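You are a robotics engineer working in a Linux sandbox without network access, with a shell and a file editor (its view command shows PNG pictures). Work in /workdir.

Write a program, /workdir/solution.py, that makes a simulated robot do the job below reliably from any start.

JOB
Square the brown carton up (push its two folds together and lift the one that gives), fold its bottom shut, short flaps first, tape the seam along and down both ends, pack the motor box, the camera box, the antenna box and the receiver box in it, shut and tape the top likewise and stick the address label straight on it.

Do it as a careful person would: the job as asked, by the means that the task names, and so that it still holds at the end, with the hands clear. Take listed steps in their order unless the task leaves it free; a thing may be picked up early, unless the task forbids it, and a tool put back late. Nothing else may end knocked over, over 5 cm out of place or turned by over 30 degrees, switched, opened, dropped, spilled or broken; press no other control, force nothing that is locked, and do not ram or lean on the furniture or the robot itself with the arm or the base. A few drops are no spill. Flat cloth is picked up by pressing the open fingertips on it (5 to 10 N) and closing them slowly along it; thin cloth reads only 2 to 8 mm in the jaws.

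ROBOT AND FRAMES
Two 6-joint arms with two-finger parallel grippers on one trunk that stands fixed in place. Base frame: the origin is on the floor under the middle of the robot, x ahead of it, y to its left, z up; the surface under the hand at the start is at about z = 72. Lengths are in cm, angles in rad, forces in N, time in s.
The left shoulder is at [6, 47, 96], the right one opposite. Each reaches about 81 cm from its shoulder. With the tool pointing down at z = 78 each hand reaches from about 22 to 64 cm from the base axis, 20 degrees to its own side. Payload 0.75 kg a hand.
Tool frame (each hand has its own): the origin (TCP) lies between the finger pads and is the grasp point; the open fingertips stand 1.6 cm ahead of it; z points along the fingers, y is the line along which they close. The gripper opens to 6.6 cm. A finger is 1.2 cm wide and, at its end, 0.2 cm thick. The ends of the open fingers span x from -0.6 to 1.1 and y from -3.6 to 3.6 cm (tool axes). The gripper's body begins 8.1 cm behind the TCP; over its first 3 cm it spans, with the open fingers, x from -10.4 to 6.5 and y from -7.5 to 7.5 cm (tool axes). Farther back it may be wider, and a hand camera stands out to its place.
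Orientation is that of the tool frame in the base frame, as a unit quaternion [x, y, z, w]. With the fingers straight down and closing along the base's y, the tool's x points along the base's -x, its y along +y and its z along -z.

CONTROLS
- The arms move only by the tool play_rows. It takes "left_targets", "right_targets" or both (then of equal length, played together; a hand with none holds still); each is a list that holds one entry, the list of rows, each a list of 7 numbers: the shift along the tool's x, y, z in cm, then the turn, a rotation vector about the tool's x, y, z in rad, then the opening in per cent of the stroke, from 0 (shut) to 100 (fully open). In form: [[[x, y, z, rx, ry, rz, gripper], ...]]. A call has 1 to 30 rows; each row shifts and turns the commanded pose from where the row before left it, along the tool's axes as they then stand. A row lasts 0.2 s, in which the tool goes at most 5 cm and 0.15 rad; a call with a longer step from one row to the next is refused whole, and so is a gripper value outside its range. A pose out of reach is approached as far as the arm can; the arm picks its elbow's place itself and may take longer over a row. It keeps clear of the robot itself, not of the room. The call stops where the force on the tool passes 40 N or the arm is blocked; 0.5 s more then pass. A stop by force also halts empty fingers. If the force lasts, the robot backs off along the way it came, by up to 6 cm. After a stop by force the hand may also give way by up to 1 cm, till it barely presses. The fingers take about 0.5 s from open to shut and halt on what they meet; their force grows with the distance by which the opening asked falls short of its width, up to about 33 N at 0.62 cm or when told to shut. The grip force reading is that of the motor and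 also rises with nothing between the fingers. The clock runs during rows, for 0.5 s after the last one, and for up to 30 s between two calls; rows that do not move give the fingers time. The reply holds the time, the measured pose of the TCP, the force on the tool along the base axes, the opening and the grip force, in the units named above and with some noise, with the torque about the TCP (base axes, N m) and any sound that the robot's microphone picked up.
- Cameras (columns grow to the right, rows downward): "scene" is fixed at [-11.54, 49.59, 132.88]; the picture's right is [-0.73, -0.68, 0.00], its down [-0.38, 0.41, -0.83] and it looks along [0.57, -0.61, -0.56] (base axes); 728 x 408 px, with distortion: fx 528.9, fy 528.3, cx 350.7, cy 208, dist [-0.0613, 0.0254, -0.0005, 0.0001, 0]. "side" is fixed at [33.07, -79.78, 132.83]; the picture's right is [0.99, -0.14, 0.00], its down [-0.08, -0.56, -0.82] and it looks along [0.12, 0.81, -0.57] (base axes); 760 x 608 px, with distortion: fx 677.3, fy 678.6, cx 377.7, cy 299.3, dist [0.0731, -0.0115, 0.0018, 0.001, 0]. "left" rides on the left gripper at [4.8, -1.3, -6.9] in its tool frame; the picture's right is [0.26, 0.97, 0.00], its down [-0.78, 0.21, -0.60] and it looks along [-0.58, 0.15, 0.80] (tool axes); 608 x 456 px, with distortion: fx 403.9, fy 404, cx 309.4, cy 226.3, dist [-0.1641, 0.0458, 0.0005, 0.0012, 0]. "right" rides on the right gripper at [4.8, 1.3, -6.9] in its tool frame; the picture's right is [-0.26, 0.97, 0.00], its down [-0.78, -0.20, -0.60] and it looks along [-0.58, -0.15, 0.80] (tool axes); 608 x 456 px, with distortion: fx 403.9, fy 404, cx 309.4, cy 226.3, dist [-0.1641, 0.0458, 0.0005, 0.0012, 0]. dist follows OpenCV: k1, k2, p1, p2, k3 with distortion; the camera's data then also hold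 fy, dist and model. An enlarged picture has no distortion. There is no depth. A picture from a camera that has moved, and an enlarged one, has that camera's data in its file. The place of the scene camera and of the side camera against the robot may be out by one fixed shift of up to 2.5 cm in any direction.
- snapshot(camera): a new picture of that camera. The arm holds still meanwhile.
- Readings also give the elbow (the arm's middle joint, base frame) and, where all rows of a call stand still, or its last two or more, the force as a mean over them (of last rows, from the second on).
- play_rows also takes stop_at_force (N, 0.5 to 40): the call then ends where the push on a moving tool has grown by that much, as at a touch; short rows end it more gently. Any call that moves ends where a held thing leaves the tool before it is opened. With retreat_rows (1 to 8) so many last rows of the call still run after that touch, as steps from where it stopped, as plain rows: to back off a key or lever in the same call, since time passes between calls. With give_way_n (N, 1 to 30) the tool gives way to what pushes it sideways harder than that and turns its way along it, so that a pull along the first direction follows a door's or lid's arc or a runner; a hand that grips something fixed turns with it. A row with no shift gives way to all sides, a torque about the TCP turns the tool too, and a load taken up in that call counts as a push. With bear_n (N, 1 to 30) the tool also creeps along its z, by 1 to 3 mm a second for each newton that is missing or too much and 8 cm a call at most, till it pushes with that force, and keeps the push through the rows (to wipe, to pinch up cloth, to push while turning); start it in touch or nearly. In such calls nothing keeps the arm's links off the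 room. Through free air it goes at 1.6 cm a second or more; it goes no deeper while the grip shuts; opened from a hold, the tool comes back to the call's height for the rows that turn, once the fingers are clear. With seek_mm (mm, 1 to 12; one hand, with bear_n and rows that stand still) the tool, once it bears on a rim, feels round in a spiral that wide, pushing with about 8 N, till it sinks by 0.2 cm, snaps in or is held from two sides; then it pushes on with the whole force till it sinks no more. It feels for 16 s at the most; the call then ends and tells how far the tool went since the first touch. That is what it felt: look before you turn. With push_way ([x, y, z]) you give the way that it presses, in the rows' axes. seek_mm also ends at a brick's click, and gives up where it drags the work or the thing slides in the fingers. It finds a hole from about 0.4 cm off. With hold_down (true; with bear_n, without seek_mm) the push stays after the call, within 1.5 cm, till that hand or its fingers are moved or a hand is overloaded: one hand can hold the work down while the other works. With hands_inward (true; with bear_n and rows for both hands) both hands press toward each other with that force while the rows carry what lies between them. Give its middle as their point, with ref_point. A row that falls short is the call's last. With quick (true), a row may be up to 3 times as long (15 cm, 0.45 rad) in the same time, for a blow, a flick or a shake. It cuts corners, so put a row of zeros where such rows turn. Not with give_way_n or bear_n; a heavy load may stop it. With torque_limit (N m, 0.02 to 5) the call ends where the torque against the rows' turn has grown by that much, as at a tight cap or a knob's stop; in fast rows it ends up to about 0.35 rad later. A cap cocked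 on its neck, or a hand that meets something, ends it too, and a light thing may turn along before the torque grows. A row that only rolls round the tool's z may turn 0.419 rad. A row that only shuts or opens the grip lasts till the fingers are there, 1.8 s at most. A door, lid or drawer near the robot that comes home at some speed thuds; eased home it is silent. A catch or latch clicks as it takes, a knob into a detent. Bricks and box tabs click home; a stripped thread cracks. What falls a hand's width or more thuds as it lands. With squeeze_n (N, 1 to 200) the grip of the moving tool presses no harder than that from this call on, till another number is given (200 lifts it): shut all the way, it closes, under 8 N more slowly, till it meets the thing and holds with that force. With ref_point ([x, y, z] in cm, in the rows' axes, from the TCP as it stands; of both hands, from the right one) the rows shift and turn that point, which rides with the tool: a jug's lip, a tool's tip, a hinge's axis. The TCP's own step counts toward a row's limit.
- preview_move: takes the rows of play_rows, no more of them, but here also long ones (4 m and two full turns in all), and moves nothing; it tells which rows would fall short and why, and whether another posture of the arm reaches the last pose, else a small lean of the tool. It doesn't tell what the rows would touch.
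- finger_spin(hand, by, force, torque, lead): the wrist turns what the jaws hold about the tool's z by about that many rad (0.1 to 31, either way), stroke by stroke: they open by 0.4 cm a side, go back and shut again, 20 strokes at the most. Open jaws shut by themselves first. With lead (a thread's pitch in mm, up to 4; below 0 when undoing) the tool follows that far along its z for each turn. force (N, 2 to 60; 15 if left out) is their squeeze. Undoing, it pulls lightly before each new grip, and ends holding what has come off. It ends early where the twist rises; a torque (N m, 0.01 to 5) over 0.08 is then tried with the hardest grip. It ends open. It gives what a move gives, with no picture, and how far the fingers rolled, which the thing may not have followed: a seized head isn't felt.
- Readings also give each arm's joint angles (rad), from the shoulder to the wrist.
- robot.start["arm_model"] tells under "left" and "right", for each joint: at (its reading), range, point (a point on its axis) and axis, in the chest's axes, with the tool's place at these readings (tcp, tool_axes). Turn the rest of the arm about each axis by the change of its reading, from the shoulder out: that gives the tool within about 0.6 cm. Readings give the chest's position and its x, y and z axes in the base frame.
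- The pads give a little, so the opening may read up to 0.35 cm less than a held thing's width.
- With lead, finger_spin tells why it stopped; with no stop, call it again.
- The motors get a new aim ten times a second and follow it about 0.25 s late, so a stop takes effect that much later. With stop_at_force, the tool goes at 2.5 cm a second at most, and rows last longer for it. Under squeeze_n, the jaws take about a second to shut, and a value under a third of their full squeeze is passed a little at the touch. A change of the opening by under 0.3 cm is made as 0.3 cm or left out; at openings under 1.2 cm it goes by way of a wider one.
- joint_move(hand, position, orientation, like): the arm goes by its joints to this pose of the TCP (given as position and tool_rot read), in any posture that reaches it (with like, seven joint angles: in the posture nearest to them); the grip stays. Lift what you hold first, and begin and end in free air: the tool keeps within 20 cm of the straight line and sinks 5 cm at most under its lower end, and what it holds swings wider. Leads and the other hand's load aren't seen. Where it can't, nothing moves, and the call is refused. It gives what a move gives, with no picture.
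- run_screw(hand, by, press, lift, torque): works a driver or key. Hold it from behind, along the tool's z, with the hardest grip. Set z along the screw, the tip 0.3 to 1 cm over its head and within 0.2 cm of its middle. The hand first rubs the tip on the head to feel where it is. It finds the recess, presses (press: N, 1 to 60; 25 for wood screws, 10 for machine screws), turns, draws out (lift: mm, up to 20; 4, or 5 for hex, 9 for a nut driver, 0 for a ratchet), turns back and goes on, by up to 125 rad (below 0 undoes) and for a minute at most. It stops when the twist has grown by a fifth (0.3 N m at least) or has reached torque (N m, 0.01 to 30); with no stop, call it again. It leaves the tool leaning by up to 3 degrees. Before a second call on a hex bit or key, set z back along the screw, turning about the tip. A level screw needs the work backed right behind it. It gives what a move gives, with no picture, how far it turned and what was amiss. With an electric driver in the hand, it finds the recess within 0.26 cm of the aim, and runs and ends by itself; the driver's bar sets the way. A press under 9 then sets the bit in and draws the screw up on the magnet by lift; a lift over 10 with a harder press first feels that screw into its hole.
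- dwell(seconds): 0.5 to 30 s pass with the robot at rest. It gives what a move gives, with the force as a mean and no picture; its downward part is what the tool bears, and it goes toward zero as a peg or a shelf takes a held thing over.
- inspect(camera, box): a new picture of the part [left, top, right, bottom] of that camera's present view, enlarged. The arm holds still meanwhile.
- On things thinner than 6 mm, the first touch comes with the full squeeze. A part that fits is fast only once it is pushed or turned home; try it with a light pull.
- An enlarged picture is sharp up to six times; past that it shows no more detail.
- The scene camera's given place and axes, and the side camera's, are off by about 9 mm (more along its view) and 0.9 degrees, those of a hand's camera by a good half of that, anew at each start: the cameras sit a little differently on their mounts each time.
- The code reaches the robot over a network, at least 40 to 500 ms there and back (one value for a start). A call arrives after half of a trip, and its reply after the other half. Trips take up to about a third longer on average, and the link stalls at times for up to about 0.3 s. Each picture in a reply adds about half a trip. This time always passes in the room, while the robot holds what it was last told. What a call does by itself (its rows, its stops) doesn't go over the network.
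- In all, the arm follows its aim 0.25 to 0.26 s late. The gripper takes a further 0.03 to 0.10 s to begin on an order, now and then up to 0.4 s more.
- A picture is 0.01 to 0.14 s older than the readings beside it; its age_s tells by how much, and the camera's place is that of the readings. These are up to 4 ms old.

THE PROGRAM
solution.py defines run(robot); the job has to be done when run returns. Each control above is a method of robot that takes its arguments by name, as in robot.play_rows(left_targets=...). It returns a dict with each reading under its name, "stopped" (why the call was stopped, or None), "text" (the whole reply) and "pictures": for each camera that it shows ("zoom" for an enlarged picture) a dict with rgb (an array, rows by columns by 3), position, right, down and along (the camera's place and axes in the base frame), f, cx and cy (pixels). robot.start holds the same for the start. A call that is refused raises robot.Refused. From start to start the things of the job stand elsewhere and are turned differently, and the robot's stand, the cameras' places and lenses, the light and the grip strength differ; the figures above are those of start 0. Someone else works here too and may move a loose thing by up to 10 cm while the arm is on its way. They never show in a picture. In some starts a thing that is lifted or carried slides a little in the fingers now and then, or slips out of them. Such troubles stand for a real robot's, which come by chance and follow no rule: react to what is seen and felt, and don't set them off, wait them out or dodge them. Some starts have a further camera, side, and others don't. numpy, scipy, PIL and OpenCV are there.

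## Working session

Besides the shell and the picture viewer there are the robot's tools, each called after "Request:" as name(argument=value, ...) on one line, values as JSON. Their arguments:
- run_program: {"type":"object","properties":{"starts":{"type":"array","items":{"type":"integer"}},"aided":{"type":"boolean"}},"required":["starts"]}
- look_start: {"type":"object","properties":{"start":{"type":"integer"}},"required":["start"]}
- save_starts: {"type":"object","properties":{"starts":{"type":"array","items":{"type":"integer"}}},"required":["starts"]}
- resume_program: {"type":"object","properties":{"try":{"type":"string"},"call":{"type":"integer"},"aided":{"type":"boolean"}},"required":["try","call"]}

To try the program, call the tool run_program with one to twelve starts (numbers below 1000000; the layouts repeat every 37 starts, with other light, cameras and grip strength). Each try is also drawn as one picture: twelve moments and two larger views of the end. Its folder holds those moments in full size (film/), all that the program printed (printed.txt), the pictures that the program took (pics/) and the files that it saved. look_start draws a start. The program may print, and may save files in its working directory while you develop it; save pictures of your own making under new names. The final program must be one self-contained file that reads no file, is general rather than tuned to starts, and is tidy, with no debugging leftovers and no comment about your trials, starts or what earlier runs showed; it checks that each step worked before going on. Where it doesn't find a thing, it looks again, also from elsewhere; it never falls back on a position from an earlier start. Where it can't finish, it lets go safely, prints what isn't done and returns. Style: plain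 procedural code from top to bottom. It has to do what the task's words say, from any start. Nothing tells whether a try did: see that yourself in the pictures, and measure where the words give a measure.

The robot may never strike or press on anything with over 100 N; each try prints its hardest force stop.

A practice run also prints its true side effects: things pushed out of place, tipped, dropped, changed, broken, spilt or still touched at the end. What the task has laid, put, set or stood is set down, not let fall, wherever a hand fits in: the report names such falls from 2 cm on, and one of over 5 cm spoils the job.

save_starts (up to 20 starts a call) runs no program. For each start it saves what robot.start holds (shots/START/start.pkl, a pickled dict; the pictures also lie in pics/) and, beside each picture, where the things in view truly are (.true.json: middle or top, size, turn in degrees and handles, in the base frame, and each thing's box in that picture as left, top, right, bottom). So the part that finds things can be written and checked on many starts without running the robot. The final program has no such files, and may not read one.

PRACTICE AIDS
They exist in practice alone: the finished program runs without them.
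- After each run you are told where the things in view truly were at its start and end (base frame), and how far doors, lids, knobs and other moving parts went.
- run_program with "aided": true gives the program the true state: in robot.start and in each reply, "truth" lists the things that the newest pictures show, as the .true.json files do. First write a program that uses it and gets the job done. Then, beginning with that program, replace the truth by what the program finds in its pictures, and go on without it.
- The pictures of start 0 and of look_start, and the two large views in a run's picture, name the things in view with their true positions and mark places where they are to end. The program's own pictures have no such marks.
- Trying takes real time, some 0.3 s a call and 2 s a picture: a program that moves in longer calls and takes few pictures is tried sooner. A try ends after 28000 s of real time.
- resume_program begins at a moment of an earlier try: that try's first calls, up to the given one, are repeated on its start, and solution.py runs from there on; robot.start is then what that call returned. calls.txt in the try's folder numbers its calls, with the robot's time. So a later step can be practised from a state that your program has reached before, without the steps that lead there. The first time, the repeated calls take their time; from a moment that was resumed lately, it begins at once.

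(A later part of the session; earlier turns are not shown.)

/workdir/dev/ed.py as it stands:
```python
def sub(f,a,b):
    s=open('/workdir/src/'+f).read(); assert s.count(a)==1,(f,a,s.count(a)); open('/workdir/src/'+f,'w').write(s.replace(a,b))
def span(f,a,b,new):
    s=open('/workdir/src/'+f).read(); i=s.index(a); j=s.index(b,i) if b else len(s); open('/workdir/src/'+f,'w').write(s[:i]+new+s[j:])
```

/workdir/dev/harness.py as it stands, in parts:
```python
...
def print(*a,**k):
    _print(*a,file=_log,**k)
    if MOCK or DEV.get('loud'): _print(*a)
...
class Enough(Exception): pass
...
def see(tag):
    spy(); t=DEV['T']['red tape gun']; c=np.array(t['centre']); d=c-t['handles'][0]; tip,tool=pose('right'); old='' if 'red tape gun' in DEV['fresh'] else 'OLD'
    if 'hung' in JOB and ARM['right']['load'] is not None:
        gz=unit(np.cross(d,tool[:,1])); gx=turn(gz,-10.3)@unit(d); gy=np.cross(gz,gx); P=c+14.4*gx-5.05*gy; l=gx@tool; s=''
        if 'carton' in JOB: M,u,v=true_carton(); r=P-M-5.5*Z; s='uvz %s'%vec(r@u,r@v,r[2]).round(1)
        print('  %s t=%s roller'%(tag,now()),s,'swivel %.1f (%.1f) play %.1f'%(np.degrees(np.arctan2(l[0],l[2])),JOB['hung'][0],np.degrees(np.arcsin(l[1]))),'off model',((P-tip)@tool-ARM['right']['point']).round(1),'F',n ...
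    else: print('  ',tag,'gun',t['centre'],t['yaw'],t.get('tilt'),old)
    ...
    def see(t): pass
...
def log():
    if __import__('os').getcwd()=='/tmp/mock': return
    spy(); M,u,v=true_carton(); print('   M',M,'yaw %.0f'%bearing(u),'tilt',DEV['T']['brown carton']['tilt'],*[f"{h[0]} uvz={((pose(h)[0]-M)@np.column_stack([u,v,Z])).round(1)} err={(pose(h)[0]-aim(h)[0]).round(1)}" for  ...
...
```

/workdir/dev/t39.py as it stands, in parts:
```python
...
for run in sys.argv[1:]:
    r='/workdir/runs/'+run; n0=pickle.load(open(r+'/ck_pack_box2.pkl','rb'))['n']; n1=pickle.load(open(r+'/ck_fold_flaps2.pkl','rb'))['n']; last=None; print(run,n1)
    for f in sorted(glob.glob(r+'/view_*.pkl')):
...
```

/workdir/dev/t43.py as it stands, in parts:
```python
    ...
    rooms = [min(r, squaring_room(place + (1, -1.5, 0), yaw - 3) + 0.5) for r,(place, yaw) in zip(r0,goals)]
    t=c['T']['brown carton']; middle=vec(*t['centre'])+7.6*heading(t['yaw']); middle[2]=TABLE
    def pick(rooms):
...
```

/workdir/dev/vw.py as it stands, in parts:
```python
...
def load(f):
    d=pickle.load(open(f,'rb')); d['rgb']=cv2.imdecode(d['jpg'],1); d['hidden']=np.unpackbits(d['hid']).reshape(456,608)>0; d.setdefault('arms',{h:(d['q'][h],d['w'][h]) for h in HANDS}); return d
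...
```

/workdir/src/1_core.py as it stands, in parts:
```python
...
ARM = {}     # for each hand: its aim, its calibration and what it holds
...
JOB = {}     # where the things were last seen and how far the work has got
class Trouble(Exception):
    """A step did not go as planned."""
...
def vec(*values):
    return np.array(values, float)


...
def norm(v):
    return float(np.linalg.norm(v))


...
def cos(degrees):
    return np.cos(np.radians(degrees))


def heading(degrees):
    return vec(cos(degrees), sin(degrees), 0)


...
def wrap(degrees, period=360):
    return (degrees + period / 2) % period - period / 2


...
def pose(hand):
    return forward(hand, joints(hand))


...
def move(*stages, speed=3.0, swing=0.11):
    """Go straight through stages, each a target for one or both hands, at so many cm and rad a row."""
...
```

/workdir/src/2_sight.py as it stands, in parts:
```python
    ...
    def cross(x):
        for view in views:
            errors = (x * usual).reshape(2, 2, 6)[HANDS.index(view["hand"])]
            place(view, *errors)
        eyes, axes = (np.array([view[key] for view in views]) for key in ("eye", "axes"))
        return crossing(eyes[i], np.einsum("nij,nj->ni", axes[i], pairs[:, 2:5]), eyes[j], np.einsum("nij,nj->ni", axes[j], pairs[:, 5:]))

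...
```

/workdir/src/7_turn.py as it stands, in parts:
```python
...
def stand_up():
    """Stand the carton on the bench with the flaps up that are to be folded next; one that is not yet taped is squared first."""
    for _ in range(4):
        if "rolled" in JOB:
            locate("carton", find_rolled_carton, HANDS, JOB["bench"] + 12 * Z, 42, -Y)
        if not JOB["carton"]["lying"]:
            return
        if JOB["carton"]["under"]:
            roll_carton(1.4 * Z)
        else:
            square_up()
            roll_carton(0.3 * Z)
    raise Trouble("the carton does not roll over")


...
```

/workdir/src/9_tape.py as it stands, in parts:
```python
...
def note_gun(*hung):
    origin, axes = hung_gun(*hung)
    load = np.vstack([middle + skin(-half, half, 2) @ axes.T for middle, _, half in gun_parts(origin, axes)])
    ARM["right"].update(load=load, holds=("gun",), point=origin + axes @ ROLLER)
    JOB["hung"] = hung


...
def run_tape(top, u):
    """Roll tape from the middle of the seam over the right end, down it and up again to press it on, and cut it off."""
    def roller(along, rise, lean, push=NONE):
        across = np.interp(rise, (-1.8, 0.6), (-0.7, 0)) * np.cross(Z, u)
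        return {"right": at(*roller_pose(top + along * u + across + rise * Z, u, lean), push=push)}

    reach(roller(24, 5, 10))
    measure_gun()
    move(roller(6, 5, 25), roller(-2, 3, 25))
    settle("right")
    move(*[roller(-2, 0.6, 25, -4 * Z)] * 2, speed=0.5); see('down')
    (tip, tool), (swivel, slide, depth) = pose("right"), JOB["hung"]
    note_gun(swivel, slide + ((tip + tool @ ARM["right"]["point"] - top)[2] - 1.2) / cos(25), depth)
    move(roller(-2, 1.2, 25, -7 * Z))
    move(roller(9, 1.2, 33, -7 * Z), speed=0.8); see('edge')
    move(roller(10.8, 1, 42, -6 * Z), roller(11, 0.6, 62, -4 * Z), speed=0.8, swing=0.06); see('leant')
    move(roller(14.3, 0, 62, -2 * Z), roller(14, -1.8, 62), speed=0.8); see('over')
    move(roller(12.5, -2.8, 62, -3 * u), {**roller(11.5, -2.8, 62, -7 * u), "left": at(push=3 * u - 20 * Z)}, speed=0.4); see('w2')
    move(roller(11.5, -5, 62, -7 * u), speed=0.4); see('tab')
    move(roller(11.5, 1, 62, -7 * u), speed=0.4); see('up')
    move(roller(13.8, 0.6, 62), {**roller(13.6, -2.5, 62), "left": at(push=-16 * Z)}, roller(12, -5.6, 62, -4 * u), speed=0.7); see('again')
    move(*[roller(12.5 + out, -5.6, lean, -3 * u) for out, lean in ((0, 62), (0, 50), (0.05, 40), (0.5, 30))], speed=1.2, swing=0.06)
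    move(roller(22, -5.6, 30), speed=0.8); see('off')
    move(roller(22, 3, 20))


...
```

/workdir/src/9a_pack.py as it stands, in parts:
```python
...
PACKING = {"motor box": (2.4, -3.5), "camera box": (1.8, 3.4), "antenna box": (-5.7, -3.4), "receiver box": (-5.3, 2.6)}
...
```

View /workdir/runs/138_start23/film.png

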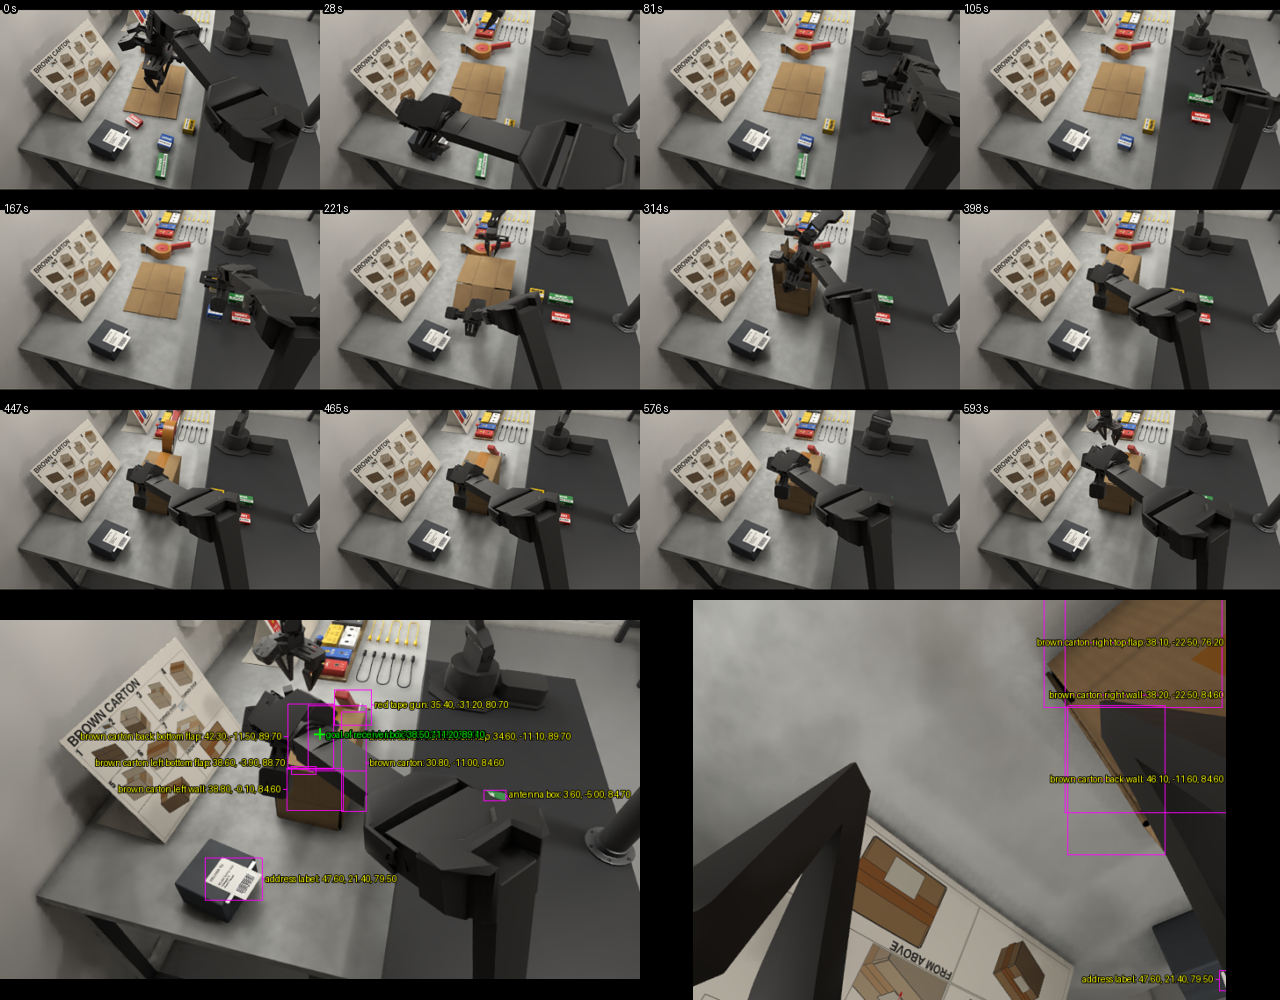

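```bash
cd /workdir && python3 - <<'E'
import glob,re,numpy as np
rows=[]
for f in sorted(glob.glob('runs/13[78]_*/log.txt')):
    cur=None
    for l in open(f):
        m=re.match(r'\s*(down|edge|leant) t=\S+ roller uvz \[(.*?)\].*off model \[(.*?)\]',l)
        if m:
            if m[1]=='down': cur=dict(f=f[5:-8],ok=True); rows.append(cur)
            cur[m[1]]=np.array(m[2].split(),float); cur[m[1]+'o']=np.array(m[3].split(),float)
        if 'TROUBLE' in l and 'tape is not' in l and cur: cur['ok']=False
z=np.array([r['down'][2] for r in rows]); print(len(rows),np.histogram(z,np.arange(0,2.6,0.25)))
for lo,hi in((0,.85),(.85,1.15),(1.15,1.55),(1.55,3)):
    s=[r for r in rows if lo<=r['down'][2]<hi and 'leant' in r]; print(lo,len(s),'fail',sum(not r['ok'] for r in s),'edge u %.1f'%np.mean([r['edge'][0] for r in s]),'leant u %.1f'%np.mean([r['leant'][0] for r in s]),'corr %.2f'%np.mean([r['edgeo'][2]-r['downo'][2] for r in s]))
for r in rows:
    if not r['ok']: print(r['f'],r['down'],r['edge'],r['leant'])
E
for s in 26 3 33; do W=170 dev/lg 138_start$s | grep -B3 -A1 'TROUBLE.*in the way' | grep -v '^pack box\|^--' | cut -c1-150; done
```

```text
87 (array([ 0,  0, 62,  9,  4,  4,  4,  1,  3,  0]), array([0.  , 0.25, 0.5 , 0.75, 1.  , 1.25, 1.5 , 1.75, 2.  , 2.25, 2.5 ]))
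0 68 fail 0 edge u 8.9 leant u 10.3 corr 1.07
0.85 5 fail 0 edge u 9.5 leant u 11.8 corr 1.24
1.15 8 fail 1 edge u 9.8 leant u 12.1 corr 1.33
1.55 6 fail 5 edge u 11.0 leant u 12.6 corr 1.37
137_start25 [-1.1 -0.7  1.6] [10.6 -0.7  0.7] [12.4 -1.6 -0.9]
137_start31 [-1.1 -1.1  1.4] [10.3 -0.8  0.7] [12.5 -1.2 -0.9]
138_start33 [-0.5 -0.7  2. ] [11.5 -0.8  0.4] [12.9 -1.4 -0.2]
138_start33 [-1.5  0.1  2.1] [11.1  0.   0.5] [12.4 -0.1  0.1]
138_start33 [-1.2 -1.3  2.1] [11.1 -1.1  0.5] [12.3 -1.2  0.3]
138_start33 [-0.5 -1.4  1.8] [11.1 -1.3  0.7] [13.  -0.9  0.1]
822.5 carton x 37.4 y -8.9 yaw -92.0 N-28 R-6 F-28 L-12 err [0.8 0.2 0. ] yaw 0.0 q=0.94
827.9 receiver box err [0.6 0. ] yaw 0.5 q=0.74 
831.5 receiver box err [0.7 0.1] yaw 1.7 q=0.78 
TROUBLE 863.9 call 448 pack_box:1924 something is in the way of the receiver box
890.9 carton x 37.8 y -9.8 yaw -89.7 N-28 R-18 F-28 L-6 err [ 0. -0.2 0. ] yaw -0.7 q=0.93
896.2 antenna box err [0.3 0.4] yaw -1.0 q=0.74 
899.4 antenna box err [0.3 0.3] yaw -0.7 q=0.78 
TROUBLE 929.8 call 479 pack_box:1924 something is in the way of the antenna boxawk: warning: command line argument `/workdir/runs/138_start3' is a directory: skipped
awk: warning: command line argument `/workdir/runs/138_start33' is a directory: skipped
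```

```bash
cd /workdir && cat > /tmp/e.py <<'E'
import sys; sys.path.insert(0,'dev')
from ed import *
sub('9_tape.py','''    move(*[roller(-2, 0.6, 25, -4 * Z)] * 2, speed=0.5); see('down')
    (tip, tool), (swivel, slide, depth) = pose("right"), JOB["hung"]
    note_gun(swivel, slide + ((tip + tool @ ARM["right"]["point"] - top)[2] - 1.2) / cos(25), depth)
''','''    for _ in range(4):
        move(*[roller(-2, 0.6, 25, -4 * Z)] * 2, speed=0.5); see('down')
        (tip, tool), (swivel, slide, depth) = pose("right"), JOB["hung"]
        sunk = 1.2 - (tip + tool @ ARM["right"]["point"] - top)[2]
        note_gun(swivel, slide - sunk / cos(25), depth)
        print('   sunk %.2f' % sunk)
        if sunk < 0.85:
            break
    else:
        raise Trouble("the roller does not come down on the carton")
''')
E
python3 /tmp/e.py; cat > dev/t44.py <<'E'
from vw import *
for run in sorted(glob.glob('/workdir/runs/13[78]_*')):
    if not glob.glob(run+'/ck_fold_flaps2.pkl'): continue
    log=open(run+'/log.txt').read(); tr=re.findall(r'TROUBLE.*in the way of the (\w+)',log)
    c=pickle.load(open(run+'/ck_fold_flaps2.pkl','rb')); T=c['T']; k=c['JOB']['carton']; t=T['brown carton']
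    yaw=k['yaw']+wrap(t['yaw']-k['yaw'],180); u=heading(yaw); v=np.cross(Z,u); M=min((np.array(t['centre'])+sg*7.65*v for sg in(1,-1)),key=lambda p:norm(p[:2]-(k['x'],k['y'])))
    print(run[14:].replace('_start','/').ljust(7),*['%5.1f %4.1f %3.0f |'%((T[n]['centre']-M)@u-PACKING[n][0],(T[n]['centre']-M)@v-PACKING[n][1],wrap(T[n]['yaw']-yaw,90)) for n in PACKING],'err',(vec(k['x'],k['y'])-M[:2]).round(1),*tr)
E
dev/ex t44.py
```

```text
137/18   -0.6 -0.0  -3 |  -0.7  0.2  -2 |   0.0 -0.1  -2 |  -0.1  0.1  -1 | err [0.4 0. ]
137/22   -0.6 -0.6  -4 |   0.1 -0.1  -1 |  -0.5 -0.1   0 |  -1.0  0.4  -2 | err [ 0.2 -0.3]
137/25   -0.6 -0.4  -1 |  -0.3 -0.2  -2 |  -0.5 -0.7  -3 |   0.3 -0.5  -1 | err [-0.1 -0. ]
137/27   -0.1 -0.6  -1 |  -0.4  0.1  -1 |  -0.2 -0.1  -2 |   0.0  0.4   1 | err [0.8 0.3]
137/29   -0.3 -0.4  -4 |  -0.3  0.1  -2 |  -0.1 -0.4  -3 |   0.1  0.1  -1 | err [-0.   0.1]
137/31   -0.6 -0.6  -3 |  -0.8 -0.1  -1 |  -0.1 -0.5  -2 |  -0.1 -0.2  -2 | err [-0.7  0.1]
137/32   -0.6 -0.5  -4 |   0.8 -0.0  -3 |  -0.4 -0.4  -5 |  -0.2  0.2  -2 | err [-0.6  0. ]
137/34   -0.4 -0.3  -6 |  -0.2 -0.1  -3 |  -0.4  0.0  -1 |   0.0  0.2   0 | err [0.3 0.1]
137/35   -0.0  0.0   0 |   0.1  0.5  -4 |   0.1  0.5  -1 |  -0.1  0.5   0 | err [ 0.2 -0. ] antenna antenna
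138/13    0.0 -0.3   0 |   0.0  0.3  -3 |  -0.4 -0.2  -2 |  -0.2  0.2   0 | err [0.1 0.1]
138/14   -0.2  0.1  -1 |  -0.7  0.3  -1 |  -0.6 -0.1  -1 |  -0.6  0.1  -1 | err [0.2 0.3]
138/19   -0.4 -0.2  -1 |  -0.3  0.4  -2 |  -0.5 -0.2  -6 |  -0.7  0.5  -5 | err [0.8 0.2]
138/26   -0.6 -0.6  -6 |  -0.2 -0.1  -2 |  -0.5 -0.2  -4 |   0.0  0.1  -1 | err [0.9 0. ] receiver
138/27   -0.5  0.1  -4 |  -0.2  0.4  -2 |  -0.2  0.0  -1 |   0.2  0.3   2 | err [0.9 0.4]
138/3    -0.2 -0.2  -3 |   0.2  0.5  -3 |  -0.3  0.2  -1 |  -0.6  0.4  -1 | err [-0.2 -0.2] receiver receiver
138/33   -0.8 -0.2  -2 |  -0.6  0.2  -1 |  -0.2 -0.5  -2 |   0.1 -0.2   1 | err [-0.2 -0.3] antenna
138/36   -1.0 -0.5  -4 |  -0.3 -0.0  -1 |  -0.3 -0.4  -1 |  -0.5 -0.0   1 | err [ 0.6 -0. ]
138/57   -0.2 -0.2  -0 |   0.0  0.3  -1 |  -0.4 -0.6  -3 |  -1.1  0.3  -1 | err [0.3 0.7]
138/67   -0.4 -0.8  -2 |  -0.2  0.0  -1 |  -0.4 -0.6  -2 |  -0.5  0.1  -0 | err [0.1 0.2]
138/7    -0.5  0.5   0 |   0.3  0.7   1 |   0.2  0.3   0 |  -0.5  0.5   1 | err [0.3 0.5]
```

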